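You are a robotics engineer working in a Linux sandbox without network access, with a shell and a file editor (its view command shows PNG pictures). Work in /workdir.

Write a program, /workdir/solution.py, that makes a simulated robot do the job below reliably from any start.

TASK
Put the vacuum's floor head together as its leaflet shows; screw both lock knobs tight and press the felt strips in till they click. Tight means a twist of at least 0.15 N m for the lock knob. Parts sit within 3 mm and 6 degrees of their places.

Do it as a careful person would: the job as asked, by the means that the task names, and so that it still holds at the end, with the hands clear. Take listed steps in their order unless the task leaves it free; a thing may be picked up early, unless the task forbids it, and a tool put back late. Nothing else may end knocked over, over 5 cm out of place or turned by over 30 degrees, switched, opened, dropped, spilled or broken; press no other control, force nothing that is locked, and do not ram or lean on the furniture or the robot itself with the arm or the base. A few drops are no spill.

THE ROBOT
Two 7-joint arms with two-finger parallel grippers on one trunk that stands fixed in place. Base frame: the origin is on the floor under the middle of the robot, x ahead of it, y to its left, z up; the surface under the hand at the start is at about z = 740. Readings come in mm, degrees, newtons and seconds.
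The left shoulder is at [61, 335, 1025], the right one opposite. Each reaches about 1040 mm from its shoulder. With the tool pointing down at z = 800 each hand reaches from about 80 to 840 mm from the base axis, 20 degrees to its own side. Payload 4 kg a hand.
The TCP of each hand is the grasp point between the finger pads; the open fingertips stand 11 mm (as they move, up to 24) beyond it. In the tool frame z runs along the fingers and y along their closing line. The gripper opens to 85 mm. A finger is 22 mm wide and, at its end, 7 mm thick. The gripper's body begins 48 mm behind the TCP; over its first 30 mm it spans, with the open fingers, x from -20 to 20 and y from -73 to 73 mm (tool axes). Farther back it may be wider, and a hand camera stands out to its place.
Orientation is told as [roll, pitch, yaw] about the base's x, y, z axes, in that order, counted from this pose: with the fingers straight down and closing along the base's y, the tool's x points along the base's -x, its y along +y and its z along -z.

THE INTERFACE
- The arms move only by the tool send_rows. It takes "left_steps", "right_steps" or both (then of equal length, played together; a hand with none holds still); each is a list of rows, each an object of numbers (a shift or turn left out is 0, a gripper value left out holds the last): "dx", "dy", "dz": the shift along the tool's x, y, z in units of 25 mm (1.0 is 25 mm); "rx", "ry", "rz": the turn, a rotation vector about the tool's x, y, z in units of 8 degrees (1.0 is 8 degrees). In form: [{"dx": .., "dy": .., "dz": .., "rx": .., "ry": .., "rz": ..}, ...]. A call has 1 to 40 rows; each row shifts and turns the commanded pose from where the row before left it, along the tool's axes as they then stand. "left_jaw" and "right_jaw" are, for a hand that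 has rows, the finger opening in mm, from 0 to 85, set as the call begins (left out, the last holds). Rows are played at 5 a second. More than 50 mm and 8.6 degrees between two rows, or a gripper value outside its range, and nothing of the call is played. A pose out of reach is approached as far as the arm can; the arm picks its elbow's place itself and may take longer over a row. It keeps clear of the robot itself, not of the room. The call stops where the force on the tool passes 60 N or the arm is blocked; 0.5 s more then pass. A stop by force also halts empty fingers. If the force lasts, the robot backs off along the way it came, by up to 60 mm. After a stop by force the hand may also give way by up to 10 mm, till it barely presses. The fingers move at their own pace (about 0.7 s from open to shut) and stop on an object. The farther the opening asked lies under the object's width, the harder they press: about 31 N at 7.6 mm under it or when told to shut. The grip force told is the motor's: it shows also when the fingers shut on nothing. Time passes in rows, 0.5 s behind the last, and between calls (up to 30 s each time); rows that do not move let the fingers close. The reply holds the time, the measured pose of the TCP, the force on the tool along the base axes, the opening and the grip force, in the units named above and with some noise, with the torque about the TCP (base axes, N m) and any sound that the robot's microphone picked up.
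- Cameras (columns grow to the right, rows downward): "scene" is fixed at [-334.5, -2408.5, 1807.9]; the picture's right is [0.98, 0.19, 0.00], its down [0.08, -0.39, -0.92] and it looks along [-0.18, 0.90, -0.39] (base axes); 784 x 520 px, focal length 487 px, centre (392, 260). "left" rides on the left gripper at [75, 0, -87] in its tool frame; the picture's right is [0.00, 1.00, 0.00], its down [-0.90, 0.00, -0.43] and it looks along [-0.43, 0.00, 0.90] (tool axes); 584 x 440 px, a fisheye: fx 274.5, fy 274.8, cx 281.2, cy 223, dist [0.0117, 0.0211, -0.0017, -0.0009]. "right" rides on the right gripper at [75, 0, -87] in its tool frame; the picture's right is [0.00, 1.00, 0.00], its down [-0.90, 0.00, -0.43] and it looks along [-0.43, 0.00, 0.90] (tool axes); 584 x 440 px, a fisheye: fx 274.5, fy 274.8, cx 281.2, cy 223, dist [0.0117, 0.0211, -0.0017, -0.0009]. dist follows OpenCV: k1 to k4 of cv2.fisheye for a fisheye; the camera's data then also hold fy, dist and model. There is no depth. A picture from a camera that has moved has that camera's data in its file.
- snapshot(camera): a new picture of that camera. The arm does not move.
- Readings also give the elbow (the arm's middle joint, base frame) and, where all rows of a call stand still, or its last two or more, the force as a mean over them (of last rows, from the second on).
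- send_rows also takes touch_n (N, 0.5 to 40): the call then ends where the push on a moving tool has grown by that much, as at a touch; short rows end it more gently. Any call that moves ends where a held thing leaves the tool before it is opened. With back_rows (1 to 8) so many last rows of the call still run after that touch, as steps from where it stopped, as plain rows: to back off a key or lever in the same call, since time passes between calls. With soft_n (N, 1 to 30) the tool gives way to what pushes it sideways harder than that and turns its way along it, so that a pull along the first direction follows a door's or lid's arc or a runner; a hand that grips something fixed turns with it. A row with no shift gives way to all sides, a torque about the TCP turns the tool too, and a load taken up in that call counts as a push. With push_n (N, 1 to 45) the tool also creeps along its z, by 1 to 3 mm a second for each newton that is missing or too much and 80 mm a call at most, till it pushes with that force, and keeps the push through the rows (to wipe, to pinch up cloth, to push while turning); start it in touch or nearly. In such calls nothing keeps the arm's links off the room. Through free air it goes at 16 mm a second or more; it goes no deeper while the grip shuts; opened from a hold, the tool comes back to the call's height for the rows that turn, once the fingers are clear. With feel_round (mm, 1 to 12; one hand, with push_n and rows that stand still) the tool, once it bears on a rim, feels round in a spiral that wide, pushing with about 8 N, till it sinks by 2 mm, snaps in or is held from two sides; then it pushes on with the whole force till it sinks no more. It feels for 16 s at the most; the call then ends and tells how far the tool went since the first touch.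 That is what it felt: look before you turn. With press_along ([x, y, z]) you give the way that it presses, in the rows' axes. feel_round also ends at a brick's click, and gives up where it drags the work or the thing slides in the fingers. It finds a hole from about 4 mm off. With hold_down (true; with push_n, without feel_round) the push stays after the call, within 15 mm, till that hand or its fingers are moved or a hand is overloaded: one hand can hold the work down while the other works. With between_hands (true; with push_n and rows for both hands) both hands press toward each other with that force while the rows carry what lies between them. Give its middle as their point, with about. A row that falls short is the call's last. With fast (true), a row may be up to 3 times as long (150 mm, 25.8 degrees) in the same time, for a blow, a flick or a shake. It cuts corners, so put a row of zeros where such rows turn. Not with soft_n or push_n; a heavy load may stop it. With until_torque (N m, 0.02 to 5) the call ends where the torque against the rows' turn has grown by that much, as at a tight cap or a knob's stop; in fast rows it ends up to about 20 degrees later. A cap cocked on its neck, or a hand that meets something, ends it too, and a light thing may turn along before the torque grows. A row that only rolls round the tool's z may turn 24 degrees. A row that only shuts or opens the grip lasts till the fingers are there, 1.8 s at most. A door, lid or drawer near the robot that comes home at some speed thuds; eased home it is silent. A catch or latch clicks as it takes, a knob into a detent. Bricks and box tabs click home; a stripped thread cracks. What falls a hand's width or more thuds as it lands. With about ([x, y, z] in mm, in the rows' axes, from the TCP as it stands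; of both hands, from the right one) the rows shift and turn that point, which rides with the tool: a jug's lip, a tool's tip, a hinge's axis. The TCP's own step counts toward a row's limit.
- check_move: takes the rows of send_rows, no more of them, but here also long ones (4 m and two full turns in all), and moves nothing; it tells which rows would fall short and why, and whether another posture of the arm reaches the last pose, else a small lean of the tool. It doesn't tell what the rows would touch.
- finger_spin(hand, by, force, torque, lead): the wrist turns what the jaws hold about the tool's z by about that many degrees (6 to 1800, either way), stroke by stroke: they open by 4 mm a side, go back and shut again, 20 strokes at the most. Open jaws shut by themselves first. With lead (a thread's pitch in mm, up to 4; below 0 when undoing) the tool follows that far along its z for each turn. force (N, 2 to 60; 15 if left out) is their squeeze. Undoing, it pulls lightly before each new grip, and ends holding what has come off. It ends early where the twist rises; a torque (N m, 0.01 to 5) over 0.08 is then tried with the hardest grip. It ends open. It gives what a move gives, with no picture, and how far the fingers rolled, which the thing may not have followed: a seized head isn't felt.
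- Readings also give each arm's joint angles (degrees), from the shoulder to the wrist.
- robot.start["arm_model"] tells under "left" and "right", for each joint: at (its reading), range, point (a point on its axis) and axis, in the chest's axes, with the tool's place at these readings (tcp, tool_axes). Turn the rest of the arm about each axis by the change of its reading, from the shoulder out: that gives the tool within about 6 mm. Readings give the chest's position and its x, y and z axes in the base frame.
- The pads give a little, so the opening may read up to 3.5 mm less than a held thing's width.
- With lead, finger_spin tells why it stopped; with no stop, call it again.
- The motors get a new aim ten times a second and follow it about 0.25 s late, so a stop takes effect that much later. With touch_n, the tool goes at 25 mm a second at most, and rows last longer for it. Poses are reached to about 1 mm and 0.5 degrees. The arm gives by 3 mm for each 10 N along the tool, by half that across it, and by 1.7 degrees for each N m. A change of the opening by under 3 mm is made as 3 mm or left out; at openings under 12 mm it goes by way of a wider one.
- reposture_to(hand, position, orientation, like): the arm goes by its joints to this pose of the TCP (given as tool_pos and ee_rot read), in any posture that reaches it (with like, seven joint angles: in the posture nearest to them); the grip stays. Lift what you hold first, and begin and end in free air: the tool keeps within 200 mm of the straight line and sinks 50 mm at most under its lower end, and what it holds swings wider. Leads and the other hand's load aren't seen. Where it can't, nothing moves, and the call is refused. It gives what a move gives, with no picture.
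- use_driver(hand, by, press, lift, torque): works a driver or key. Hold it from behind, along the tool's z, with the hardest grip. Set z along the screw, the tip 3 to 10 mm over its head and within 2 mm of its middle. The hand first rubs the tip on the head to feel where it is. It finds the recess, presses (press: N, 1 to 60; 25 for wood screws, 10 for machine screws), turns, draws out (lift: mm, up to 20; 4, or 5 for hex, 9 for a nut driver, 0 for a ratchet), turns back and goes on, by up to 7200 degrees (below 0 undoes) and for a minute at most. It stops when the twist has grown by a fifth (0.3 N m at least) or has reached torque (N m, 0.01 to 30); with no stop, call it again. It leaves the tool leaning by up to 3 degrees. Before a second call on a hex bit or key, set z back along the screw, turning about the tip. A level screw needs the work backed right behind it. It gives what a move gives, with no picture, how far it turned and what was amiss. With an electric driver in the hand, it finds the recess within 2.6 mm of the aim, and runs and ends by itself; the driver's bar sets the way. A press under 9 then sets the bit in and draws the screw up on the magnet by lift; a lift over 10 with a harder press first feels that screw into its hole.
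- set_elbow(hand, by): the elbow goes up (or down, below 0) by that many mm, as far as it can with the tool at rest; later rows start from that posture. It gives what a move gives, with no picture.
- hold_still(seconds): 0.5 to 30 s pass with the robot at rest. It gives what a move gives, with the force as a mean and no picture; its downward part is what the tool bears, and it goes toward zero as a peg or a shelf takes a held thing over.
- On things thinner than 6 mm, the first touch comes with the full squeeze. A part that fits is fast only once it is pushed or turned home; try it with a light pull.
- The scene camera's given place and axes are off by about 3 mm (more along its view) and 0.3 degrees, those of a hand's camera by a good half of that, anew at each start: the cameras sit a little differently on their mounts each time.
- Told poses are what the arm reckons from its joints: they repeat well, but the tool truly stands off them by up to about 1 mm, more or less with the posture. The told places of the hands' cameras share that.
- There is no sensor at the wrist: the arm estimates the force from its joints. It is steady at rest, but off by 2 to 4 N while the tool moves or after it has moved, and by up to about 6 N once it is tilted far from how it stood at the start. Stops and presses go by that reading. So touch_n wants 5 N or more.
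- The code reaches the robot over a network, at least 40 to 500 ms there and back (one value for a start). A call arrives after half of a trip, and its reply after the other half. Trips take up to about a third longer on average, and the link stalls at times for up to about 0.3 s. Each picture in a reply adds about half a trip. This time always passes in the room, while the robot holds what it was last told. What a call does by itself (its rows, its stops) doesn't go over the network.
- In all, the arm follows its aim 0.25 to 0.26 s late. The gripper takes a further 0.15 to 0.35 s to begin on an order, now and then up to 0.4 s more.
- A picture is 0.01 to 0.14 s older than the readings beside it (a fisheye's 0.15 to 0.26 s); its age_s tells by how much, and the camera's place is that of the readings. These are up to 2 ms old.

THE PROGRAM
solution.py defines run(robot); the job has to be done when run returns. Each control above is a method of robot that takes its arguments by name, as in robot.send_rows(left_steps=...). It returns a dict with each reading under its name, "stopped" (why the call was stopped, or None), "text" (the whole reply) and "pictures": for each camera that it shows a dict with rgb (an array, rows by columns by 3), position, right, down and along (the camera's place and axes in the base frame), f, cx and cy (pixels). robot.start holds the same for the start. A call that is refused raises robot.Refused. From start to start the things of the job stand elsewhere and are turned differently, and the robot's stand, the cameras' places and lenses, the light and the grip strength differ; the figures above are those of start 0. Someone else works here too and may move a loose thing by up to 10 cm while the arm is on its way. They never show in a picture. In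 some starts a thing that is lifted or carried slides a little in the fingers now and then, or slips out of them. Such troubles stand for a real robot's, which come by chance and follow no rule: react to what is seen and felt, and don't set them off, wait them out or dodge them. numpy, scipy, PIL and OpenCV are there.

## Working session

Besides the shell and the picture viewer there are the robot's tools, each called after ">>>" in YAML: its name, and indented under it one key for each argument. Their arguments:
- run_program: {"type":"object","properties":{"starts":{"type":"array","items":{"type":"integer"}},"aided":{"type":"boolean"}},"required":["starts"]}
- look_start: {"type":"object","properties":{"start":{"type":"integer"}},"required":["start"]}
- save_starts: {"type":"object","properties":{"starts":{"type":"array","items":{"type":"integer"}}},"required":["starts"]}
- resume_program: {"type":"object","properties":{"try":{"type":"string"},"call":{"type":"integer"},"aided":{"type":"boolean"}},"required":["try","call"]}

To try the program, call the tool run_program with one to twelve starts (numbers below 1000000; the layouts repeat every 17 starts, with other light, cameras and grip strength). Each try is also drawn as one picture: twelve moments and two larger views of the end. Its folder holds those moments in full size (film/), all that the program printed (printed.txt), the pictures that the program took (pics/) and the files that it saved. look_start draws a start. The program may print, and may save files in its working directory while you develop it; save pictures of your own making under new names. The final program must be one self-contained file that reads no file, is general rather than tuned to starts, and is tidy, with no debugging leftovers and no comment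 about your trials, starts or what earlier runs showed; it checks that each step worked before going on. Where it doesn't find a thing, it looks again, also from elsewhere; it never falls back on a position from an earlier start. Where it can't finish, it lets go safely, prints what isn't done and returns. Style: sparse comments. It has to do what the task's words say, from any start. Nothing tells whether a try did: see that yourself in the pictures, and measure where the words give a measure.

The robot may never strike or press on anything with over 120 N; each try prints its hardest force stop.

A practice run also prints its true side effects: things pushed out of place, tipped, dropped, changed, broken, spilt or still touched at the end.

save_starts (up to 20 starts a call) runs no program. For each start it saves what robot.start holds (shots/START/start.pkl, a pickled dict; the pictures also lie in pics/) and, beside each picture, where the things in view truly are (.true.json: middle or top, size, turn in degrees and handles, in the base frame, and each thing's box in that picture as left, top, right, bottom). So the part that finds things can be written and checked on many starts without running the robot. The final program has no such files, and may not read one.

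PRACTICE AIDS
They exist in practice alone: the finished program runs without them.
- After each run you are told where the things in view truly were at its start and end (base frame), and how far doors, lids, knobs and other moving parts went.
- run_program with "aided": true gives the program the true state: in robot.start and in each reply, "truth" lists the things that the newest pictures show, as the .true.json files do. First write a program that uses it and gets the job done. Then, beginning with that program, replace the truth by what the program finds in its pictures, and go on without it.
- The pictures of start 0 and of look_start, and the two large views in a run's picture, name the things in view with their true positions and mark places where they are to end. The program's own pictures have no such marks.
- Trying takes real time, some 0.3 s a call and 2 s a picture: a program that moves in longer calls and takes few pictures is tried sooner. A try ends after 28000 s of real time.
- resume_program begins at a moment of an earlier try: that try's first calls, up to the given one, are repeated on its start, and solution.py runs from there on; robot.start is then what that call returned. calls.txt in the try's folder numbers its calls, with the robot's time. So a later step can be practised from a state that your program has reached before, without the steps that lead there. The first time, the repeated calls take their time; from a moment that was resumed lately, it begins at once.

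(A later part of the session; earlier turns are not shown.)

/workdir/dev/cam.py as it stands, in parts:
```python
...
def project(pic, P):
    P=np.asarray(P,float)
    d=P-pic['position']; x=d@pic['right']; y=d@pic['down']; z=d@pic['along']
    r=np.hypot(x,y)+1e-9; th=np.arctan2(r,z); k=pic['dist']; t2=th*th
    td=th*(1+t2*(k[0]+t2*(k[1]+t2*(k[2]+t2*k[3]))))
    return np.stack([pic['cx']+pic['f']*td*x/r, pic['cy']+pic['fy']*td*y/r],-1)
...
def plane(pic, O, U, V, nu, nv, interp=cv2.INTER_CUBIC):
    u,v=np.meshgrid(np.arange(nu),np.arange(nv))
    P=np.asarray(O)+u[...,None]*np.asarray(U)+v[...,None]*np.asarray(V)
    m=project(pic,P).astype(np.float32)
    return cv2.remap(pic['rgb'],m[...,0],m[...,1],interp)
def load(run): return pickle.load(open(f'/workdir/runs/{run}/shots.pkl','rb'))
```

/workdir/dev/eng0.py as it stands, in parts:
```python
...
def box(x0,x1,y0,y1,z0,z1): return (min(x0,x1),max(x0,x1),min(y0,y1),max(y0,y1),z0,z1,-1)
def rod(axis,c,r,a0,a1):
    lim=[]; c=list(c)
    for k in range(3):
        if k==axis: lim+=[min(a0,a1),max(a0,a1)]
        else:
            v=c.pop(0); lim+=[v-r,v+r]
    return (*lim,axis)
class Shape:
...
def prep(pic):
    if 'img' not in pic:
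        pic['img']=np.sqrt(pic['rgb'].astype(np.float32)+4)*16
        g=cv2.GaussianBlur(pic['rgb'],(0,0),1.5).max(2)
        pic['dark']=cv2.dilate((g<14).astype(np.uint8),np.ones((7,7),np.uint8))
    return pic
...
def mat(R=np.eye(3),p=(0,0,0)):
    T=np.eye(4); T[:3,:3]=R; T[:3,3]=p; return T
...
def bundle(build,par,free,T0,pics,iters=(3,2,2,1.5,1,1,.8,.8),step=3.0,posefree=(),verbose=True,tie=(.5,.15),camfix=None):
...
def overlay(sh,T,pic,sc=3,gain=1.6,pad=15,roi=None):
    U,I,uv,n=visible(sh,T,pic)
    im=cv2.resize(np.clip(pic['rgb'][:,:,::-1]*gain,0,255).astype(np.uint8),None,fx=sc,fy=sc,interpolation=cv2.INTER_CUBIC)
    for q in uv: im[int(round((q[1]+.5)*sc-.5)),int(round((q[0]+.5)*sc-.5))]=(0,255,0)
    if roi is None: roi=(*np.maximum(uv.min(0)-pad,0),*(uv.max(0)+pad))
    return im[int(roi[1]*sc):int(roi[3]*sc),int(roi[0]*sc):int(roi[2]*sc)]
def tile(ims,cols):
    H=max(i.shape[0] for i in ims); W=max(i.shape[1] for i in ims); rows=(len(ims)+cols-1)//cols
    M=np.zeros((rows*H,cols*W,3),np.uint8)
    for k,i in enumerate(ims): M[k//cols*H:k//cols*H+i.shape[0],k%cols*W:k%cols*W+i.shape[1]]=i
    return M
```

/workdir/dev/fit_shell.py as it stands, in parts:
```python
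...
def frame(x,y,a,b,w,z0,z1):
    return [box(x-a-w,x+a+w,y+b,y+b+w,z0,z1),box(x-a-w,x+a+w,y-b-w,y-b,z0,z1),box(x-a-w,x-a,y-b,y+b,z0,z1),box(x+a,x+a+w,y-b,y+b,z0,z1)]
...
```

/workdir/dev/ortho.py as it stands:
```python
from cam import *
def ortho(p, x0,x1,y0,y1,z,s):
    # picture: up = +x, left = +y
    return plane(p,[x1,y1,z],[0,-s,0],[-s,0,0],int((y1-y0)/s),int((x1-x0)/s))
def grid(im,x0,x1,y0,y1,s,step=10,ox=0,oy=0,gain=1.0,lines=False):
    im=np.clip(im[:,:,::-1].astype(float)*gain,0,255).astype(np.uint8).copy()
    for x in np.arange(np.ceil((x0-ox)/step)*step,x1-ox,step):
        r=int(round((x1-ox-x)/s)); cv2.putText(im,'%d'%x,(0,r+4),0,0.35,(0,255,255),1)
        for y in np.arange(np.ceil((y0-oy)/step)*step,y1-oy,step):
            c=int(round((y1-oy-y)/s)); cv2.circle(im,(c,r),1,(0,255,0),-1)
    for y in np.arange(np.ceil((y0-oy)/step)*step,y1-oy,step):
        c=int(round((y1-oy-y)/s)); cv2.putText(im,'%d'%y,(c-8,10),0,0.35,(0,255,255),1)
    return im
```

View /workdir/pics/m.png

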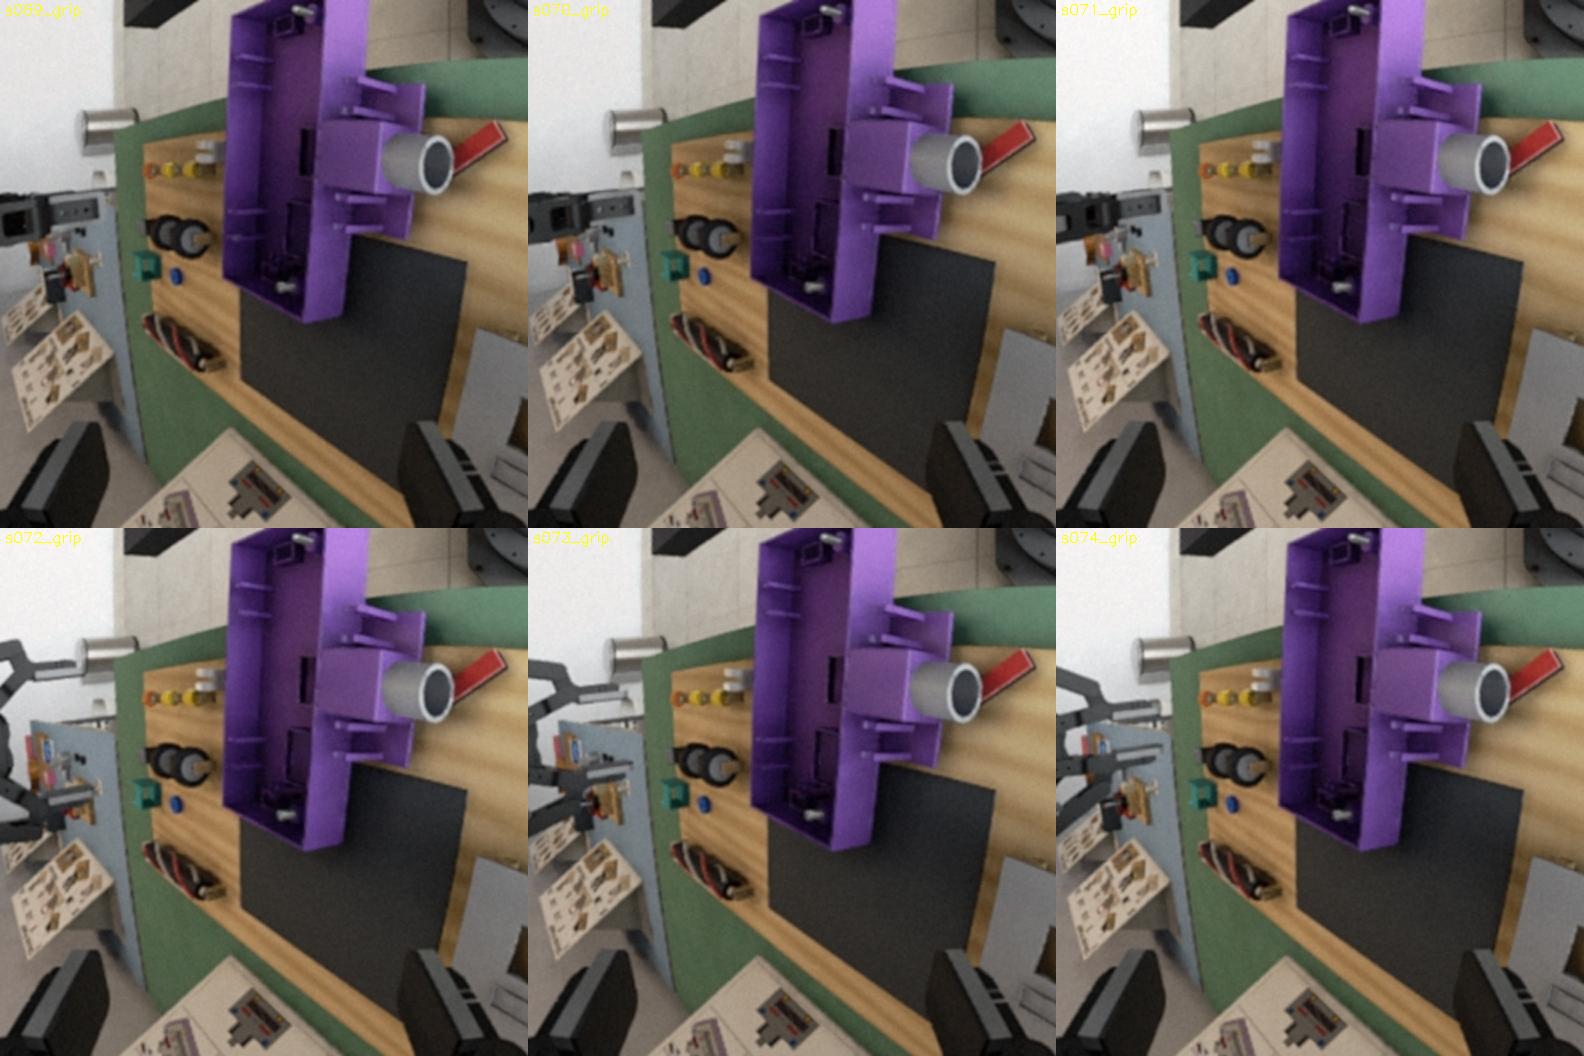

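View /workdir/pics/m2.png

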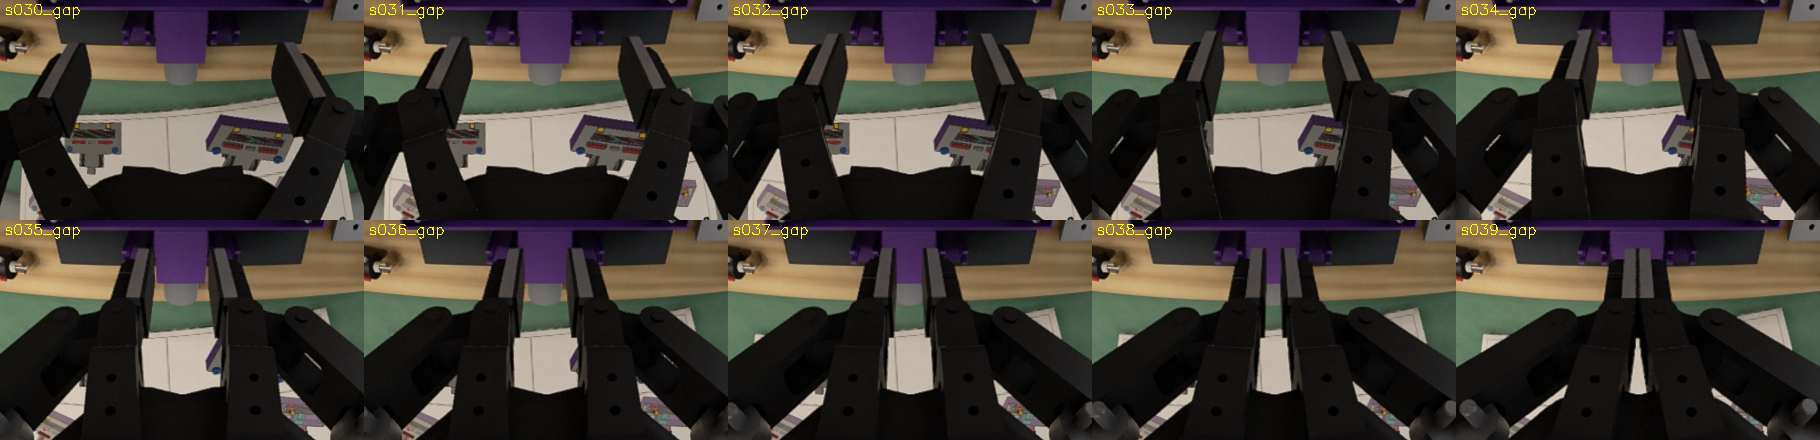

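```bash
cd /workdir/dev; cat > fit_parts.py <<'EOF'
from eng0 import *
import sys
S=load('005_start7')[:-6]
def P(p): return type('P',(),p)
def rz(a): return Rot.from_euler('z',a,degrees=True).as_matrix()
def near(c,hand='right',n=14):
    out=[]
    for p in S:
        if p['hand']!=hand: continue
        uv=project(p,c); d=np.linalg.norm(p['position']-c)
        if 30<uv[1]<245 and 60<uv[0]<520: out.append((d,p))
    return [p for d,p in sorted(out,key=lambda t:t[0])[:n]]
CAM=None
M={
'block':(lambda p:(lambda p:[box(-p.a,p.a,-p.b,p.b,0,p.s),box(-p.a,-p.w,-p.b,p.b,p.s,p.h),box(p.w,p.a,-p.b,p.b,p.s,p.h)])(P(p)),dict(a=11,b=6,s=24,w=3.4,h=35),mat(rz(171),(412,-94,749))),
'throat':(lambda p:(lambda p:[box(-p.a,p.a,p.b-p.w,p.b,0,p.h),box(-p.a,p.a,-p.b,p.w-p.b,0,p.h),box(-p.a,p.a,p.w-p.b,p.b-p.w,0,p.f),box(p.t,p.a,p.w-p.b,p.b-p.w,p.h-p.r,p.h),box(p.k,p.a,p.w-p.b,p.b-p.w,p.f,p.h-p.r)])(P(p)),dict(a=24,b=19,w=2.7,h=35,f=2.5,t=0,r=2.5,k=21),mat(rz(88),(578,-319,749))),
'motor':(lambda p:(lambda p:[box(-p.a,p.a,-p.b,p.c,0,p.h),box(-p.a,p.a,p.c,p.b,0,p.h),rod(1,(0,p.z),p.r,-p.b,-p.p0),rod(1,(0,p.z),p.g,-p.p0,-p.p1)])(P(p)),dict(a=13,b=20,c=17,h=20,z=10,r=1.5,p0=28,p1=35,g=5.5),mat(rz(10),(521-1.3,-330+7.4,749))),
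'knob':(lambda p:(lambda p:[rod(2,(0,0),p.r,0,p.h),rod(2,(0,0),p.q,p.h,p.h+.06)])(P(p)),dict(r=12.6,h=12,q=3.2),mat(p=(579,-226,749))),
'wheel':(lambda p:(lambda p:[rod(1,(0,0),p.r,-p.b,p.b),rod(1,(0,0),p.q,-p.l,p.l),rod(1,(0,0),p.hub,-p.b-.2,p.b+.2)]+[x for s in (-1,1) for x in (box(-p.a,p.a,s*p.y0,s*p.y1,-27,p.z1),box(-p.a,-p.s,s*p.y0,s*p.y1,p.z1,p.z2),box(p.s,p.a,s*p.y0,s*p.y1,p.z1,p.z2))])(P(p)),dict(r=24,b=7,q=3,l=12.5,hub=15,a=7,s=3.5,y0=8,y1=12,z1=-3,z2=1),mat(p=(512,-200,776))),
'roller':(lambda p:(lambda p:[rod(1,(0,0),p.r,-p.b,p.b),rod(1,(0,0),p.q,-p.l,p.l)]+[x for s in (-1,1) for x in (box(-p.a,p.a,s*p.y0,s*p.y1,-20,p.z1),box(-p.a,-p.s,s*p.y0,s*p.y1,p.z1,p.z2),box(p.s,p.a,s*p.y0,s*p.y1,p.z1,p.z2))])(P(p)),dict(r=10,b=10,q=2,l=15,a=6,s=2.7,y0=10.6,y1=14.6,z1=-2,z2=2),mat(p=(432,-200,769))),
'idler':(lambda p:(lambda p:[rod(1,(0,0),p.r,-p.b,p.b),rod(1,(0,0),p.q,-p.l,p.l)]+[x for s in (-1,1) for x in (box(-p.a,p.a,s*p.y0,s*p.y1,-20,p.z1),box(-p.a,-p.s,s*p.y0,s*p.y1,p.z1,p.z2),box(p.s,p.a,s*p.y0,s*p.y1,p.z1,p.z2))])(P(p)),dict(r=11.7,b=3,q=2,l=7.5,a=6,s=2.7,y0=3.5,y1=7,z1=-2,z2=2),mat(p=(432,-270,769))),
'rollR':(lambda p:(lambda p:[rod(1,(0,0),p.r,p.e,0),rod(1,(0,0),p.q,-117,p.g0),rod(1,(0,0),p.g,p.g0,p.g1),rod(1,(0,0),p.n,p.g1,p.e)]+[box(-p.a,p.a,p.y0,p.y1,-24,p.z1),box(-p.a,-p.s,p.y0,p.y1,p.z1,p.z2),box(p.s,p.a,p.y0,p.y1,p.z1,p.z2)])(P(p)),dict(r=14,e=-84,q=3,g0=-97,g1=-91,g=11.7,n=6,a=7,s=3.5,y0=-112,y1=-104,z1=-3,z2=1),mat(p=(667,-218,773))),
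'rollL':(lambda p:(lambda p:[rod(1,(0,0),p.r,0,p.e),rod(1,(0,0),p.q,p.g0,117),rod(1,(0,0),p.n,p.e,p.g0)]+[box(-p.a,p.a,p.y0,p.y1,-24,p.z1),box(-p.a,-p.s,p.y0,p.y1,p.z1,p.z2),box(p.s,p.a,p.y0,p.y1,p.z1,p.z2)])(P(p)),dict(r=14,e=96,q=3,g0=103,n=6,a=7,s=3.5,y0=104,y1=112,z1=-3,z2=1),mat(p=(667,-218,773))),
}
ims=[]
for k,(build,par,T0) in M.items():
    c=T0[:3,3]+{'rollR':[0,-100,0],'rollL':[0,100,0]}.get(k,[0,0,10 if T0[2,3]<750 else 0])
    print(k); V=near(c)
    par,T,V,C=bundle(build,par,list(par),T0,V,posefree=(0,1) if k in('knob','rollR','rollL') else (0,1,5),iters=(4,3,2,2,1.5,1,1,1),step=1.5,tie=(.3,.06),camfix=CAM)
    if k=='block': CAM=C
    print('   ',T[:3,3].round(1))
    for v in (V[0],V[5]):
        u=project(v,c); ims.append(overlay(Shape(build(par),1.),T,v,3,1.5,roi=(max(0,u[0]-55),max(0,u[1]-55),u[0]+55,u[1]+55)))
cv2.imwrite('../pics/m.png',tile(ims,6))
G=load('005_start7')[-6:]; ims=[]
for p in G:
    q,R=p['other']; s=.3
    if abs(R[0,0])>.5: U=R[:,0]
    else: U=R[:,1]
    im=plane(p,q-U*80-R[:,2]*90,U*s,R[:,2]*s,int(160/s),int(125/s))[:,:,::-1].copy()
    for a in range(-80,81,10):
        for b in range(-90,31,10): cv2.circle(im,(int((a+80)/s),int((b+90)/s)),1,(0,0,255) if a==0 or b==0 else (0,255,0),-1)
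    ims.append(im)
cv2.imwrite('../pics/m2.png',tile(ims,3))
EOF
python3 fit_parts.py
```

```text
block
rms 0.41 w 0.70 cam [ 2.36 -1.47 -1.97 -0.04  0.14  0.14] pose [ 0.02 -0.73  0.    0.    0.   -0.39] views sd [0.15 0.11 0.07 0.01 0.02 0.01]
a=10.97(0.02), b=5.95(0.01), s=19.41(0.09), w=3.54(0.02), h=34.48(0.07)
    [412.1 -93.3 749. ]
throat
rms 0.33 w 0.79 cam [ 2.36 -1.47 -1.97 -0.04  0.14  0.14] pose [ 0.87 -0.23  0.    0.    0.   -0.4 ] views sd [0.15 0.16 0.14 0.02 0.02 0.01]
a=23.81(0.02), b=18.81(0.01), w=2.65(0.02), h=34.13(0.05), f=3.09(0.09), t=-0.13(0.02), r=1.51(0.11), k=20.61(3.54)
    [ 578.3 -318.1  749. ]
motor
rms 0.49 w 0.62 cam [ 2.36 -1.47 -1.97 -0.04  0.14  0.14] pose [ 0.8   0.45  0.    0.    0.   -0.64] views sd [0.19 0.19 0.09 0.02 0.02 0.01]
a=12.27(0.01), b=19.42(0.02), c=16.68(3.54), h=17.45(0.06), z=9.35(0.08), r=0.62(0.03), p0=29.29(0.04), p1=35.30(0.05), g=4.84(0.03)
    [ 520.4 -322.   749. ]
knob
rms 0.43 w 0.72 cam [ 2.36 -1.48 -1.97 -0.04  0.14  0.14] pose [0.33 0.59 0.   0.   0.   0.  ] views sd [0.27 0.31 0.11 0.04 0.03 0.02]
r=12.53(0.01), h=10.02(0.07), q=2.85(0.07)
    [ 579.3 -225.4  749. ]
wheel
rms 0.45 w 0.66 cam [ 2.36 -1.47 -1.97 -0.04  0.14  0.14] pose [-0.09  0.62  0.    0.    0.    0.06] views sd [0.22 0.17 0.18 0.02 0.02 0.01]
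r=23.55(0.01), b=6.51(0.01), q=2.80(0.04), l=11.59(0.04), hub=15.27(0.02), a=6.90(0.02), s=3.40(0.03), y0=7.48(0.03), y1=11.72(0.02), z1=-1.73(0.15), z2=2.85(0.06)
    [ 511.9 -199.4  776. ]
roller
rms 0.45 w 0.67 cam [ 2.36 -1.47 -1.97 -0.04  0.14  0.14] pose [ 0.11  0.73  0.    0.    0.   -0.21] views sd [0.18 0.15 0.13 0.02 0.02 0.01]
r=9.43(0.02), b=9.95(0.02), q=1.57(0.04), l=14.31(0.05), a=5.77(0.02), s=3.18(0.03), y0=10.45(0.03), y1=14.37(0.02), z1=-0.53(0.12), z2=3.37(0.06)
    [ 432.1 -199.3  769. ]
idler
rms 0.48 w 0.64 cam [ 2.36 -1.47 -1.97 -0.04  0.14  0.14] pose [ 0.48  0.72  0.    0.    0.   -0.14] views sd [0.14 0.16 0.09 0.02 0.02 0.02]
r=11.18(0.03), b=2.74(0.02), q=1.96(0.03), l=6.68(0.04), a=6.17(0.03), s=2.95(0.04), y0=3.42(0.02), y1=6.77(0.02), z1=-1.78(0.18), z2=2.33(0.06)
    [ 432.5 -269.3  769. ]
rollR
rms 0.50 w 0.60 cam [ 2.36 -1.47 -1.97 -0.04  0.14  0.14] pose [0.04 1.1  0.   0.   0.   0.  ] views sd [0.14 0.14 0.11 0.02 0.02 0.02]
r=13.65(0.01), e=-84.42(0.04), q=2.87(0.02), g0=-97.50(0.04), g1=-91.12(0.05), g=10.53(0.03), n=5.64(0.04), a=6.24(0.03), s=3.55(0.03), y0=-112.32(0.05), y1=-104.24(0.05), z1=-2.14(0.30), z2=1.95(0.05)
    [ 667.  -216.9  773. ]
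rollL
rms 0.51 w 0.58 cam [ 2.36 -1.47 -1.97 -0.04  0.14  0.14] pose [0.04 0.29 0.   0.   0.   0.  ] views sd [0.16 0.22 0.1  0.02 0.02 0.02]
r=13.68(0.01), e=96.40(0.05), q=2.84(0.03), g0=103.42(0.06), n=5.78(0.04), a=6.56(0.03), s=2.82(0.03), y0=104.39(0.05), y1=112.38(0.05), z1=0.90(0.23), z2=1.41(0.06)
    [ 667.  -217.7  773. ]
```

View /workdir/pics/m.png

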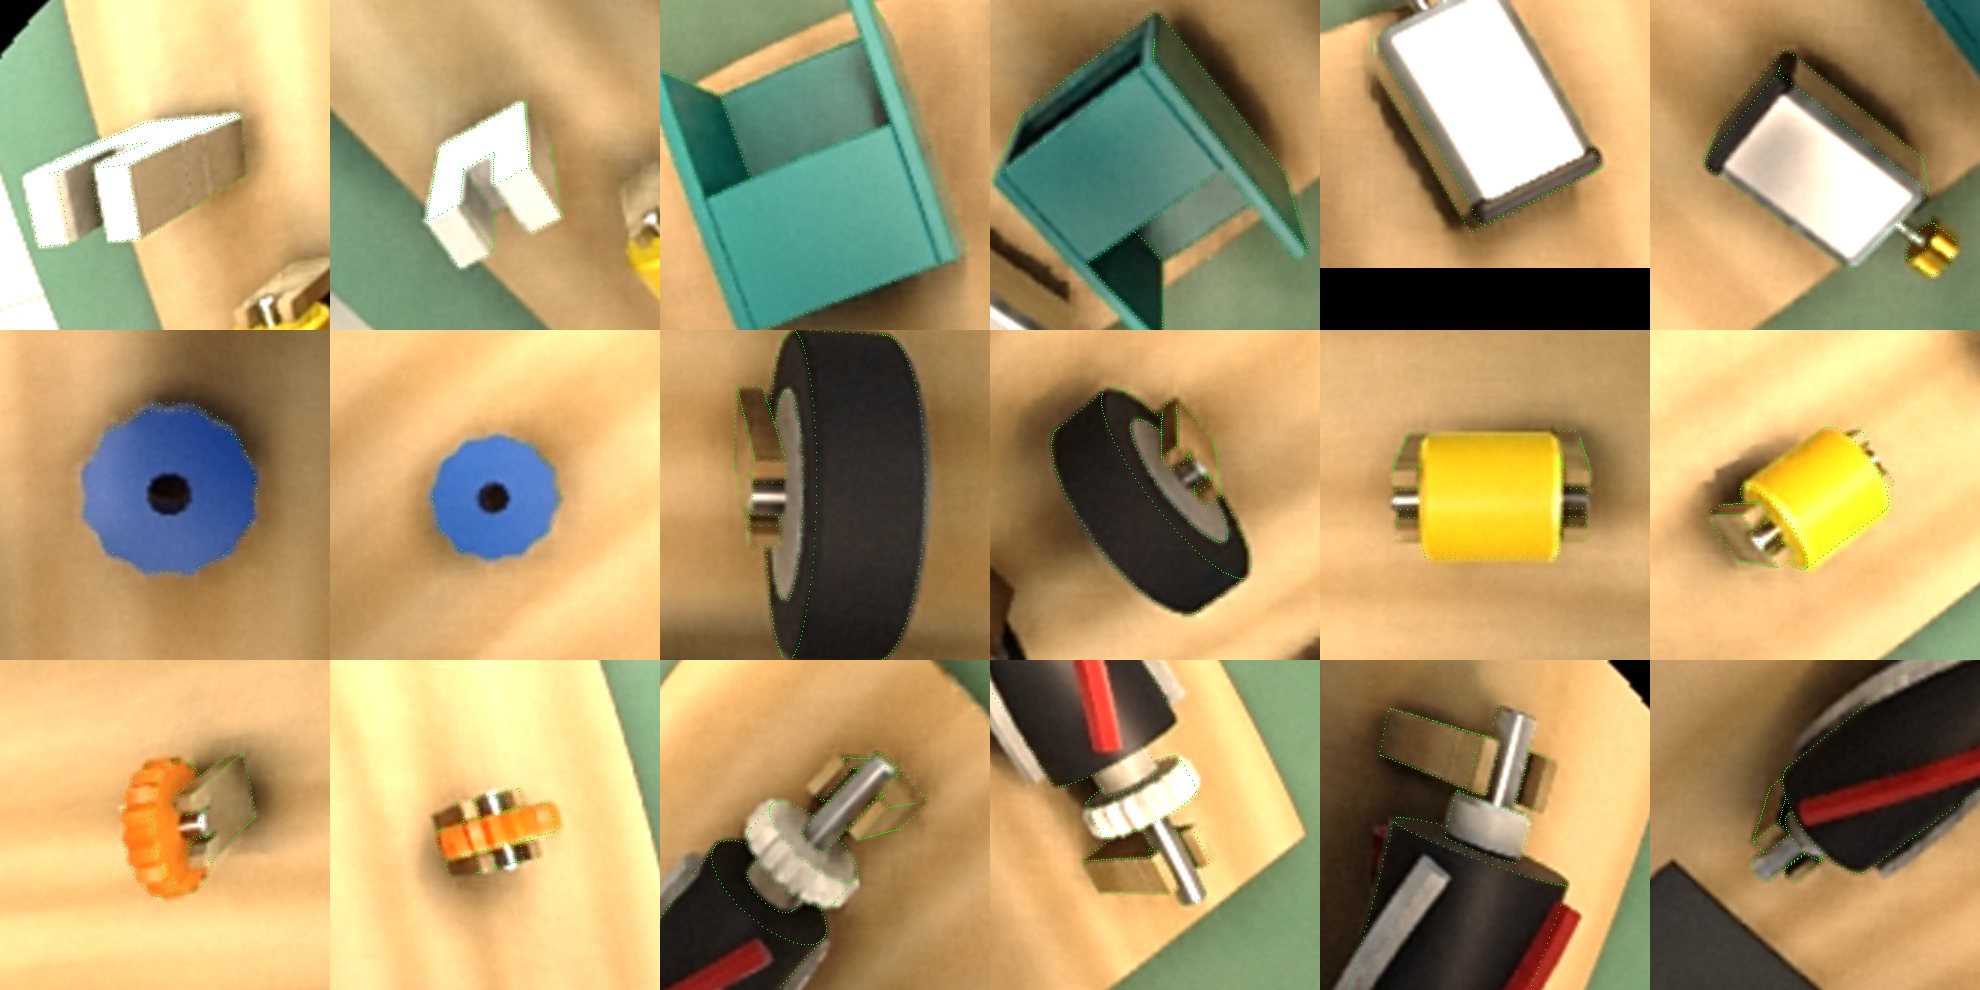

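View /workdir/pics/m2.png

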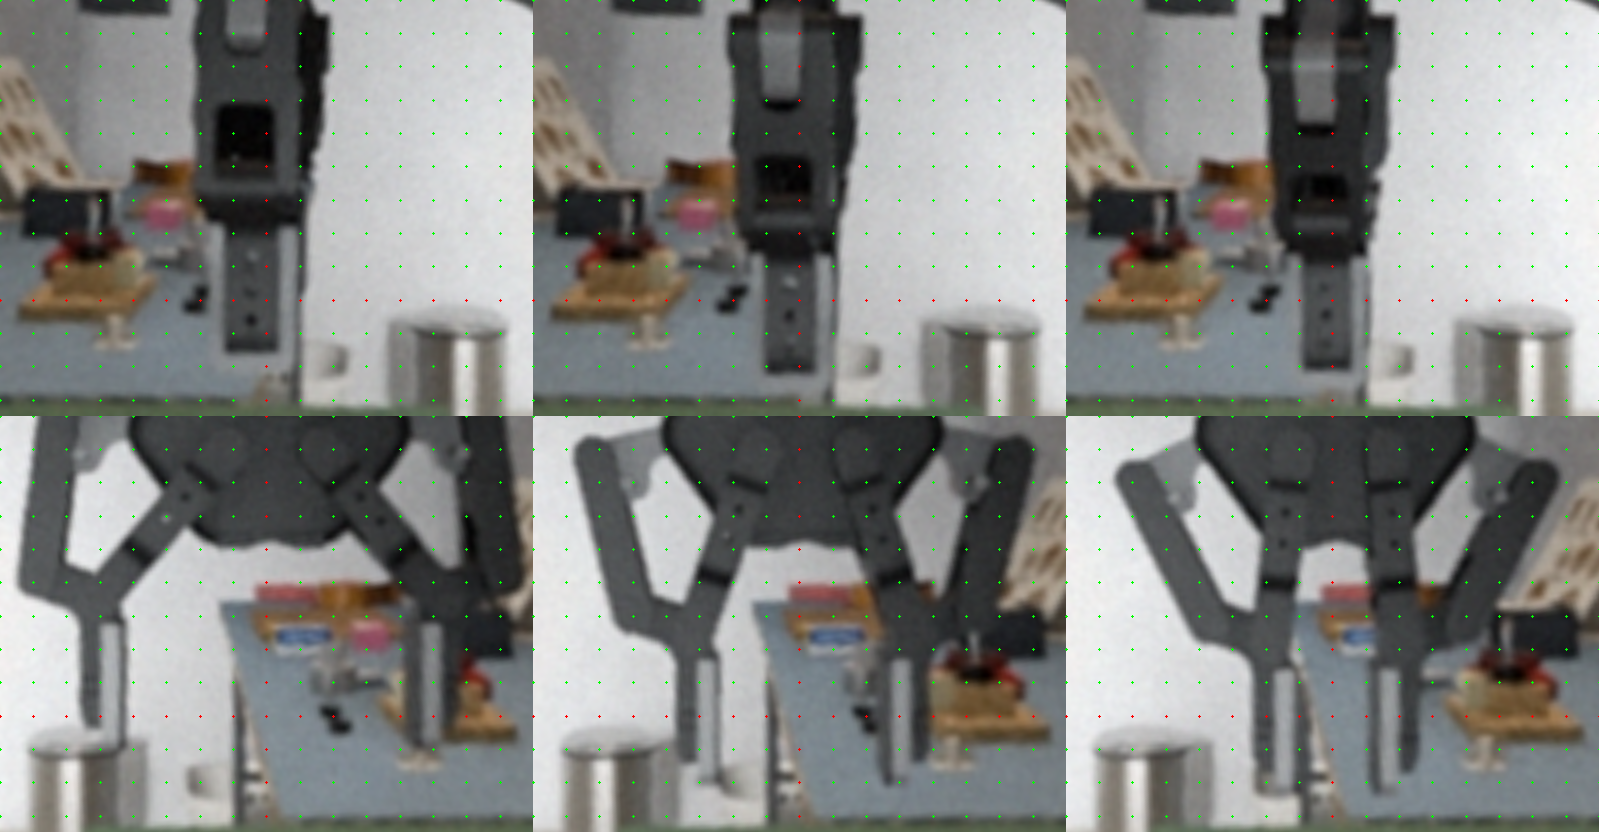

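```bash
cd /workdir/dev; cat > t1.py <<'EOF'
import eng0
from eng0 import *
src=open('fit_parts.py').read().split('ims=[]')[0]; exec(src)
for gam in (1.0,1.6,2.2):
    for p in S:
        p.pop('img',None); prep(p); p['img']=((p['rgb'].astype(np.float32)/128)**gam*160)
    print('gamma',gam); CAM=None
    for k in ('throat','block','wheel','roller'):
        build,par,T0=M[k]; c=T0[:3,3]+[0,0,10 if T0[2,3]<750 else 0]
        par,T,V,C=bundle(build,par,list(par),T0,near(c),posefree=(0,1,5),iters=(4,3,2,1.5,1,1),step=1.5,tie=(.3,.06),camfix=CAM)
        if k=='throat': CAM=C
EOF
python3 t1.py | cut -c1-170; python3 -c "
from ortho import *
S=[p for p in load('005_start7') if p['tag']=='pl']
p=S[2]
a=grid(ortho(S[0],500,700,320,480,766,.22),500,700,320,480,.22,10,574,338)
b=grid(ortho(S[0],500,700,200,360,766,.22),500,700,200,360,.22,10,574,338)
c=grid(ortho(S[10],500,700,260,420,766,.22),500,700,260,420,.22,10,574,338)
cv2.imwrite('../pics/m.png',np.hstack([c,b]))
"
```

```text
gamma 1.0
rms 0.59 w 0.56 cam [-0.39  0.95 -0.34  0.79  0.88  0.42] pose [ 1.03 -0.25  0.    0.    0.   -0.79] views sd [0.4  0.38 0.33 0.04 0.05 0.04]
a=23.90(0.02), b=18.31(0.02), w=1.38(0.02), h=34.08(0.08), f=1.31(0.08), t=-0.08(0.02), r=0.35(0.04), k=23.96(0.03)
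rms 0.44 w 0.70 cam [-0.39  0.95 -0.34  0.79  0.88  0.42] pose [-0.1  -0.38  0.    0.    0.   -0.41] views sd [0.43 0.32 0.26 0.03 0.06 0.03]
a=10.85(0.01), b=5.90(0.01), s=19.36(0.09), w=3.65(0.02), h=34.58(0.05)
rms 0.47 w 0.62 cam [-0.39  0.95 -0.34  0.79  0.88  0.42] pose [-0.24  0.16  0.    0.    0.    0.15] views sd [0.41 0.3  0.28 0.03 0.05 0.02]
r=23.48(0.01), b=6.55(0.01), q=2.68(0.04), l=11.62(0.04), hub=15.13(0.02), a=6.82(0.02), s=3.62(0.03), y0=7.48(0.03), y1=11.72(0.02), z1=-1.97(0.14), z2=3.03(0.06)
rms 0.51 w 0.64 cam [-0.39  0.95 -0.34  0.79  0.88  0.42] pose [0.19 0.49 0.   0.   0.   0.22] views sd [0.3  0.25 0.1  0.03 0.04 0.02]
r=9.67(0.02), b=9.77(0.02), q=1.29(0.04), l=14.28(0.04), a=5.70(0.02), s=2.87(0.03), y0=10.17(0.03), y1=14.32(0.02), z1=-1.17(0.14), z2=2.91(0.07)
gamma 1.6
rms 0.63 w 0.52 cam [-1.96  1.73 -1.64  0.9   1.43  0.43] pose [ 0.72 -0.29  0.    0.    0.   -0.68] views sd [0.32 0.25 0.31 0.03 0.05 0.03]
a=23.97(0.03), b=18.29(0.02), w=1.49(0.02), h=35.69(0.11), f=2.66(0.13), t=0.16(0.16), r=-0.29(3.54), k=23.39(3.54)
rms 0.46 w 0.69 cam [-1.96  1.73 -1.64  0.9   1.43  0.43] pose [ 0.2  -0.49  0.    0.    0.   -0.25] views sd [0.51 0.3  0.39 0.03 0.07 0.04]
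a=10.92(0.02), b=5.87(0.01), s=20.00(0.08), w=3.48(0.02), h=35.08(0.06)
rms 0.50 w 0.56 cam [-1.96  1.73 -1.64  0.9   1.43  0.43] pose [-0.29  0.26  0.    0.    0.    0.49] views sd [0.4  0.23 0.38 0.03 0.05 0.02]
r=23.79(0.02), b=6.65(0.01), q=2.39(0.04), l=12.02(0.04), hub=15.18(0.02), a=6.79(0.02), s=2.62(0.04), y0=7.52(0.03), y1=11.88(0.02), z1=-0.22(0.28), z2=3.03(0.06)
rms 0.52 w 0.63 cam [-1.96  1.73 -1.64  0.9   1.43  0.43] pose [-0.06  0.27  0.    0.    0.    0.1 ] views sd [0.36 0.21 0.12 0.02 0.04 0.02]
r=9.89(0.02), b=9.68(0.02), q=1.23(0.04), l=14.46(0.04), a=5.74(0.02), s=2.77(0.03), y0=10.30(0.03), y1=14.47(0.02), z1=-2.05(0.16), z2=2.90(0.07)
gamma 2.2
rms 0.63 w 0.50 cam [-1.62  0.75 -1.17  0.6   1.3   0.29] pose [ 0.72 -0.41  0.    0.    0.   -0.56] views sd [0.32 0.34 0.32 0.03 0.05 0.02]
a=24.09(0.03), b=18.13(0.02), w=1.07(0.02), h=35.36(0.11), f=2.45(0.15), t=-0.05(0.15), r=-0.41(3.54), k=23.74(3.54)
rms 0.46 w 0.69 cam [-1.62  0.75 -1.17  0.6   1.3   0.29] pose [ 0.17 -0.44  0.    0.    0.   -0.29] views sd [0.46 0.24 0.3  0.03 0.07 0.02]
a=10.88(0.02), b=5.91(0.01), s=19.63(0.08), w=3.49(0.02), h=34.66(0.05)
rms 0.47 w 0.54 cam [-1.62  0.75 -1.17  0.6   1.3   0.29] pose [-0.37  0.2   0.    0.    0.    0.53] views sd [0.38 0.27 0.36 0.03 0.04 0.02]
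r=23.77(0.02), b=6.64(0.01), q=2.11(0.04), l=12.07(0.04), hub=15.03(0.02), a=6.71(0.02), s=2.38(0.04), y0=7.55(0.03), y1=11.88(0.02), z1=-0.28(0.30), z2=3.15(0.06)
rms 0.52 w 0.62 cam [-1.62  0.75 -1.17  0.6   1.3   0.29] pose [0.01 0.25 0.   0.   0.   0.35] views sd [0.31 0.19 0.14 0.02 0.04 0.02]
r=9.86(0.02), b=9.67(0.02), q=1.28(0.04), l=14.43(0.04), a=5.72(0.02), s=3.02(0.03), y0=10.12(0.03), y1=14.44(0.02), z1=-1.36(0.15), z2=2.94(0.06)
```

View /workdir/pics/m.png

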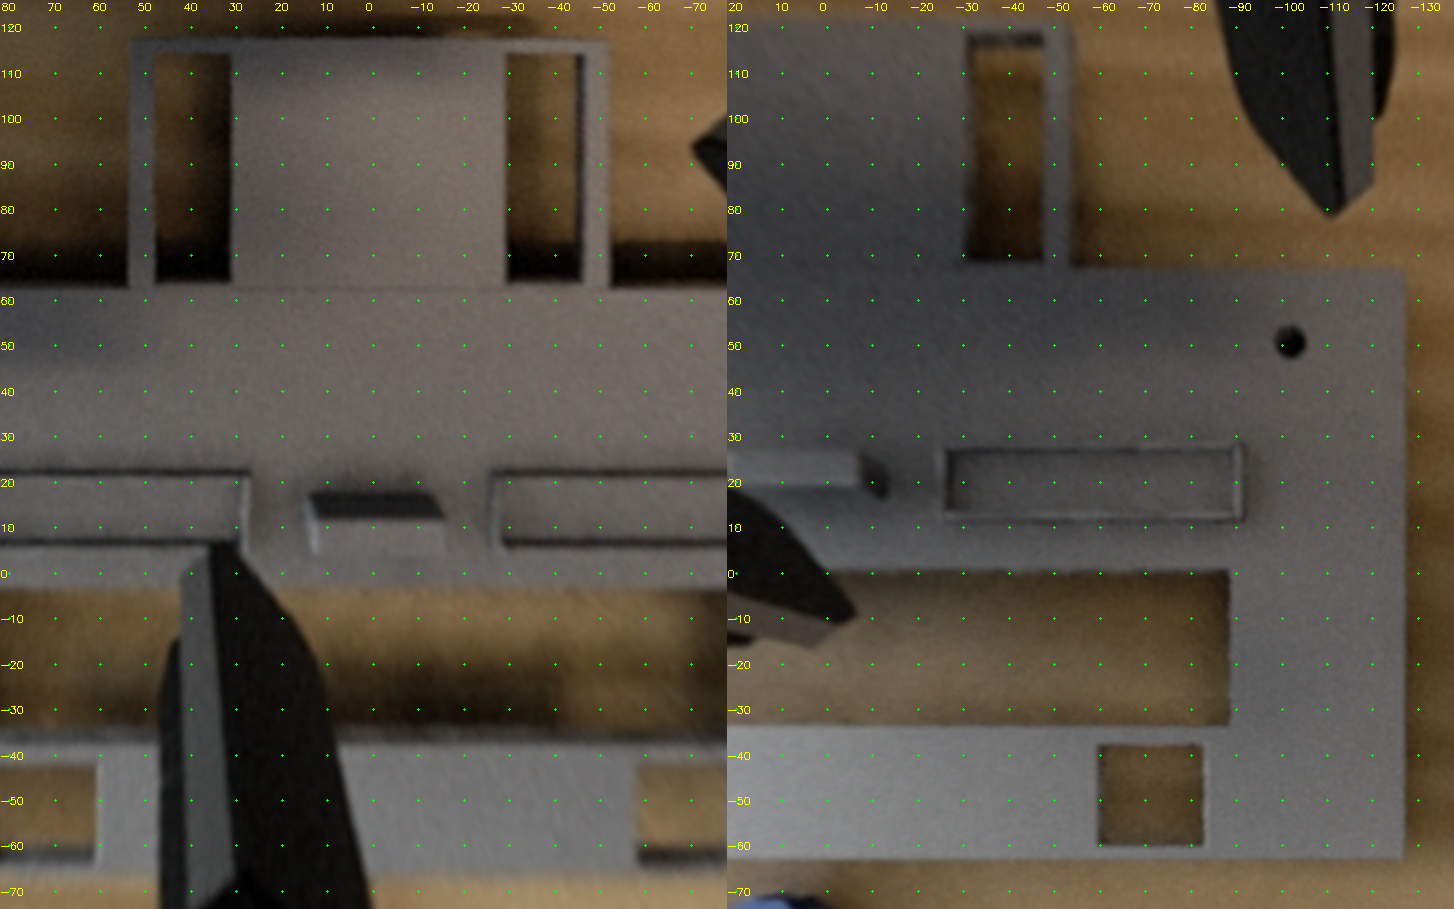

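```bash
cd /workdir/dev; cat > fit_plate.py <<'EOF'
from eng0 import *
from fit_shell import frame
par=dict(a=64,b=125,t=3,w0=-35.5,w1=-1,wb=87,r0=-61,r1=-39,ry0=59,ry1=82,n0=65,n1=115,nx=118,ny0=30,ny1=46.5,nb=52,gx=18,ga=4,gb=13,gh=13,fx=18,fy=58,fa=6.4,fb=30.5,fw=1.8,fh=6,sx=48,sy=100,sr=3.4)
def build(p):
    p=type('P',(),p); t=p.t
    S=[box(p.w1,p.a,-p.b,p.b,0,t),box(p.r1,p.w0,-p.b,p.b,0,t),box(-p.a,p.r0,-p.b,p.b,0,t),box(p.r0,p.r1,-p.ry0,p.ry0,0,t),box(p.a,p.nx,-p.ny0,p.ny0,0,t),box(p.gx-p.ga,p.gx+p.ga,-p.gb,p.gb,t,p.gh)]
    for s in (-1,1):
        S+=[box(p.w0,p.w1,s*p.wb,s*p.b,0,t),box(p.r0,p.r1,s*p.ry1,s*p.b,0,t),box(p.a,p.nx,s*p.ny1,s*p.nb,0,t),box(p.n1,p.nx,s*p.ny0,s*p.ny1,0,t),box(p.a,p.n0,s*p.ny0,s*p.ny1,0,t)]
        S+=frame(p.fx,s*p.fy,p.fa,p.fb,p.fw,t,p.fh)+[rod(2,(p.sx,s*p.sy),p.sr,t,t+.2)]
    return S
for run,c in (('005_start7',(574,338,763)),('004_start0',(474,388,763))):
    S=[p for p in load(run) if p['tag']=='pl']
    q,T,V,C=bundle(build,par,[k for k in par if k!='t'],mat(p=c),S,posefree=(0,1,5),iters=(5,4,3,2,2,1.5,1.5,1,1,1),tie=(.35,.08))
    if run=='005_start7':
        ims=[overlay(Shape(build(q),1.5),T,V[i],3,1.6,roi=(130,40,450,260)) for i in (4,8)]
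        cv2.imwrite('../pics/m.png',tile(ims,2))
        fb=lambda p:[box(-p['a'],p['a'],-p['b'],p['b'],0,p['h'])]
        W=[p for p in S if 20<project(p,[443,445,755])[1]<250]
        bundle(fb,dict(a=30,b=6,h=9.5),['a','b','h'],mat(Rot.from_euler('z',54,degrees=True).as_matrix(),(443,445,749)),W,posefree=(0,1,5),camfix=C,tie=(.3,.06),step=1.5)
EOF
python3 fit_plate.py
```

```text
rms 0.36 w 0.73 cam [ 1.55 -0.93  1.91 -0.02  0.03 -0.05] pose [ 0.57  0.32  0.    0.    0.   -0.04] views sd [0.25 0.19 0.26 0.03 0.03 0.04]
a=64.02(0.03), b=125.31(0.06), w0=-35.03(0.02), w1=-1.11(0.02), wb=86.62(0.05), r0=-61.03(0.04), r1=-39.28(0.04), ry0=58.67(0.04), ry1=81.46(0.05), n0=65.33(0.05), n1=114.97(0.07), nx=118.12(0.06), ny0=29.78(0.02), ny1=46.48(0.03), nb=52.13(0.03), gx=16.84(0.03), ga=3.58(0.02), gb=13.55(0.04), gh=11.44(0.07), fx=17.07(0.05), fy=58.21(0.05), fa=7.57(2.50), fb=31.79(0.04), fw=0.12(2.50), fh=4.31(0.09), sx=47.96(0.04), sy=100.26(0.06), sr=2.99(0.02)
rms 0.26 w 0.81 cam [ 1.55 -0.93  1.91 -0.02  0.03 -0.05] pose [ 0.28 -0.14  0.    0.    0.   -0.47] views sd [0.09 0.09 0.04 0.01 0.01 0.01]
a=29.59(0.03), b=5.68(0.02), h=8.07(0.06)
rms 0.40 w 0.69 cam [ 1.7  -1.46 -1.01  0.19 -0.04 -0.07] pose [0.37 0.16 0.   0.   0.   0.04] views sd [0.12 0.15 0.17 0.04 0.05 0.04]
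a=63.96(0.06), b=125.23(0.11), w0=-34.99(0.04), w1=-1.20(0.02), wb=86.82(0.08), r0=-61.22(0.06), r1=-39.23(0.05), ry0=58.65(0.06), ry1=81.60(0.08), n0=65.30(0.07), n1=114.81(0.11), nx=117.85(0.11), ny0=29.68(0.03), ny1=46.58(0.04), nb=52.04(0.05), gx=16.78(0.03), ga=3.42(0.02), gb=13.59(0.04), gh=11.08(0.08), fx=17.44(0.05), fy=58.19(0.07), fa=7.49(2.50), fb=31.59(0.05), fw=0.11(2.50), fh=3.48(0.11), sx=47.84(0.05), sy=100.19(0.09), sr=2.91(0.02)
```

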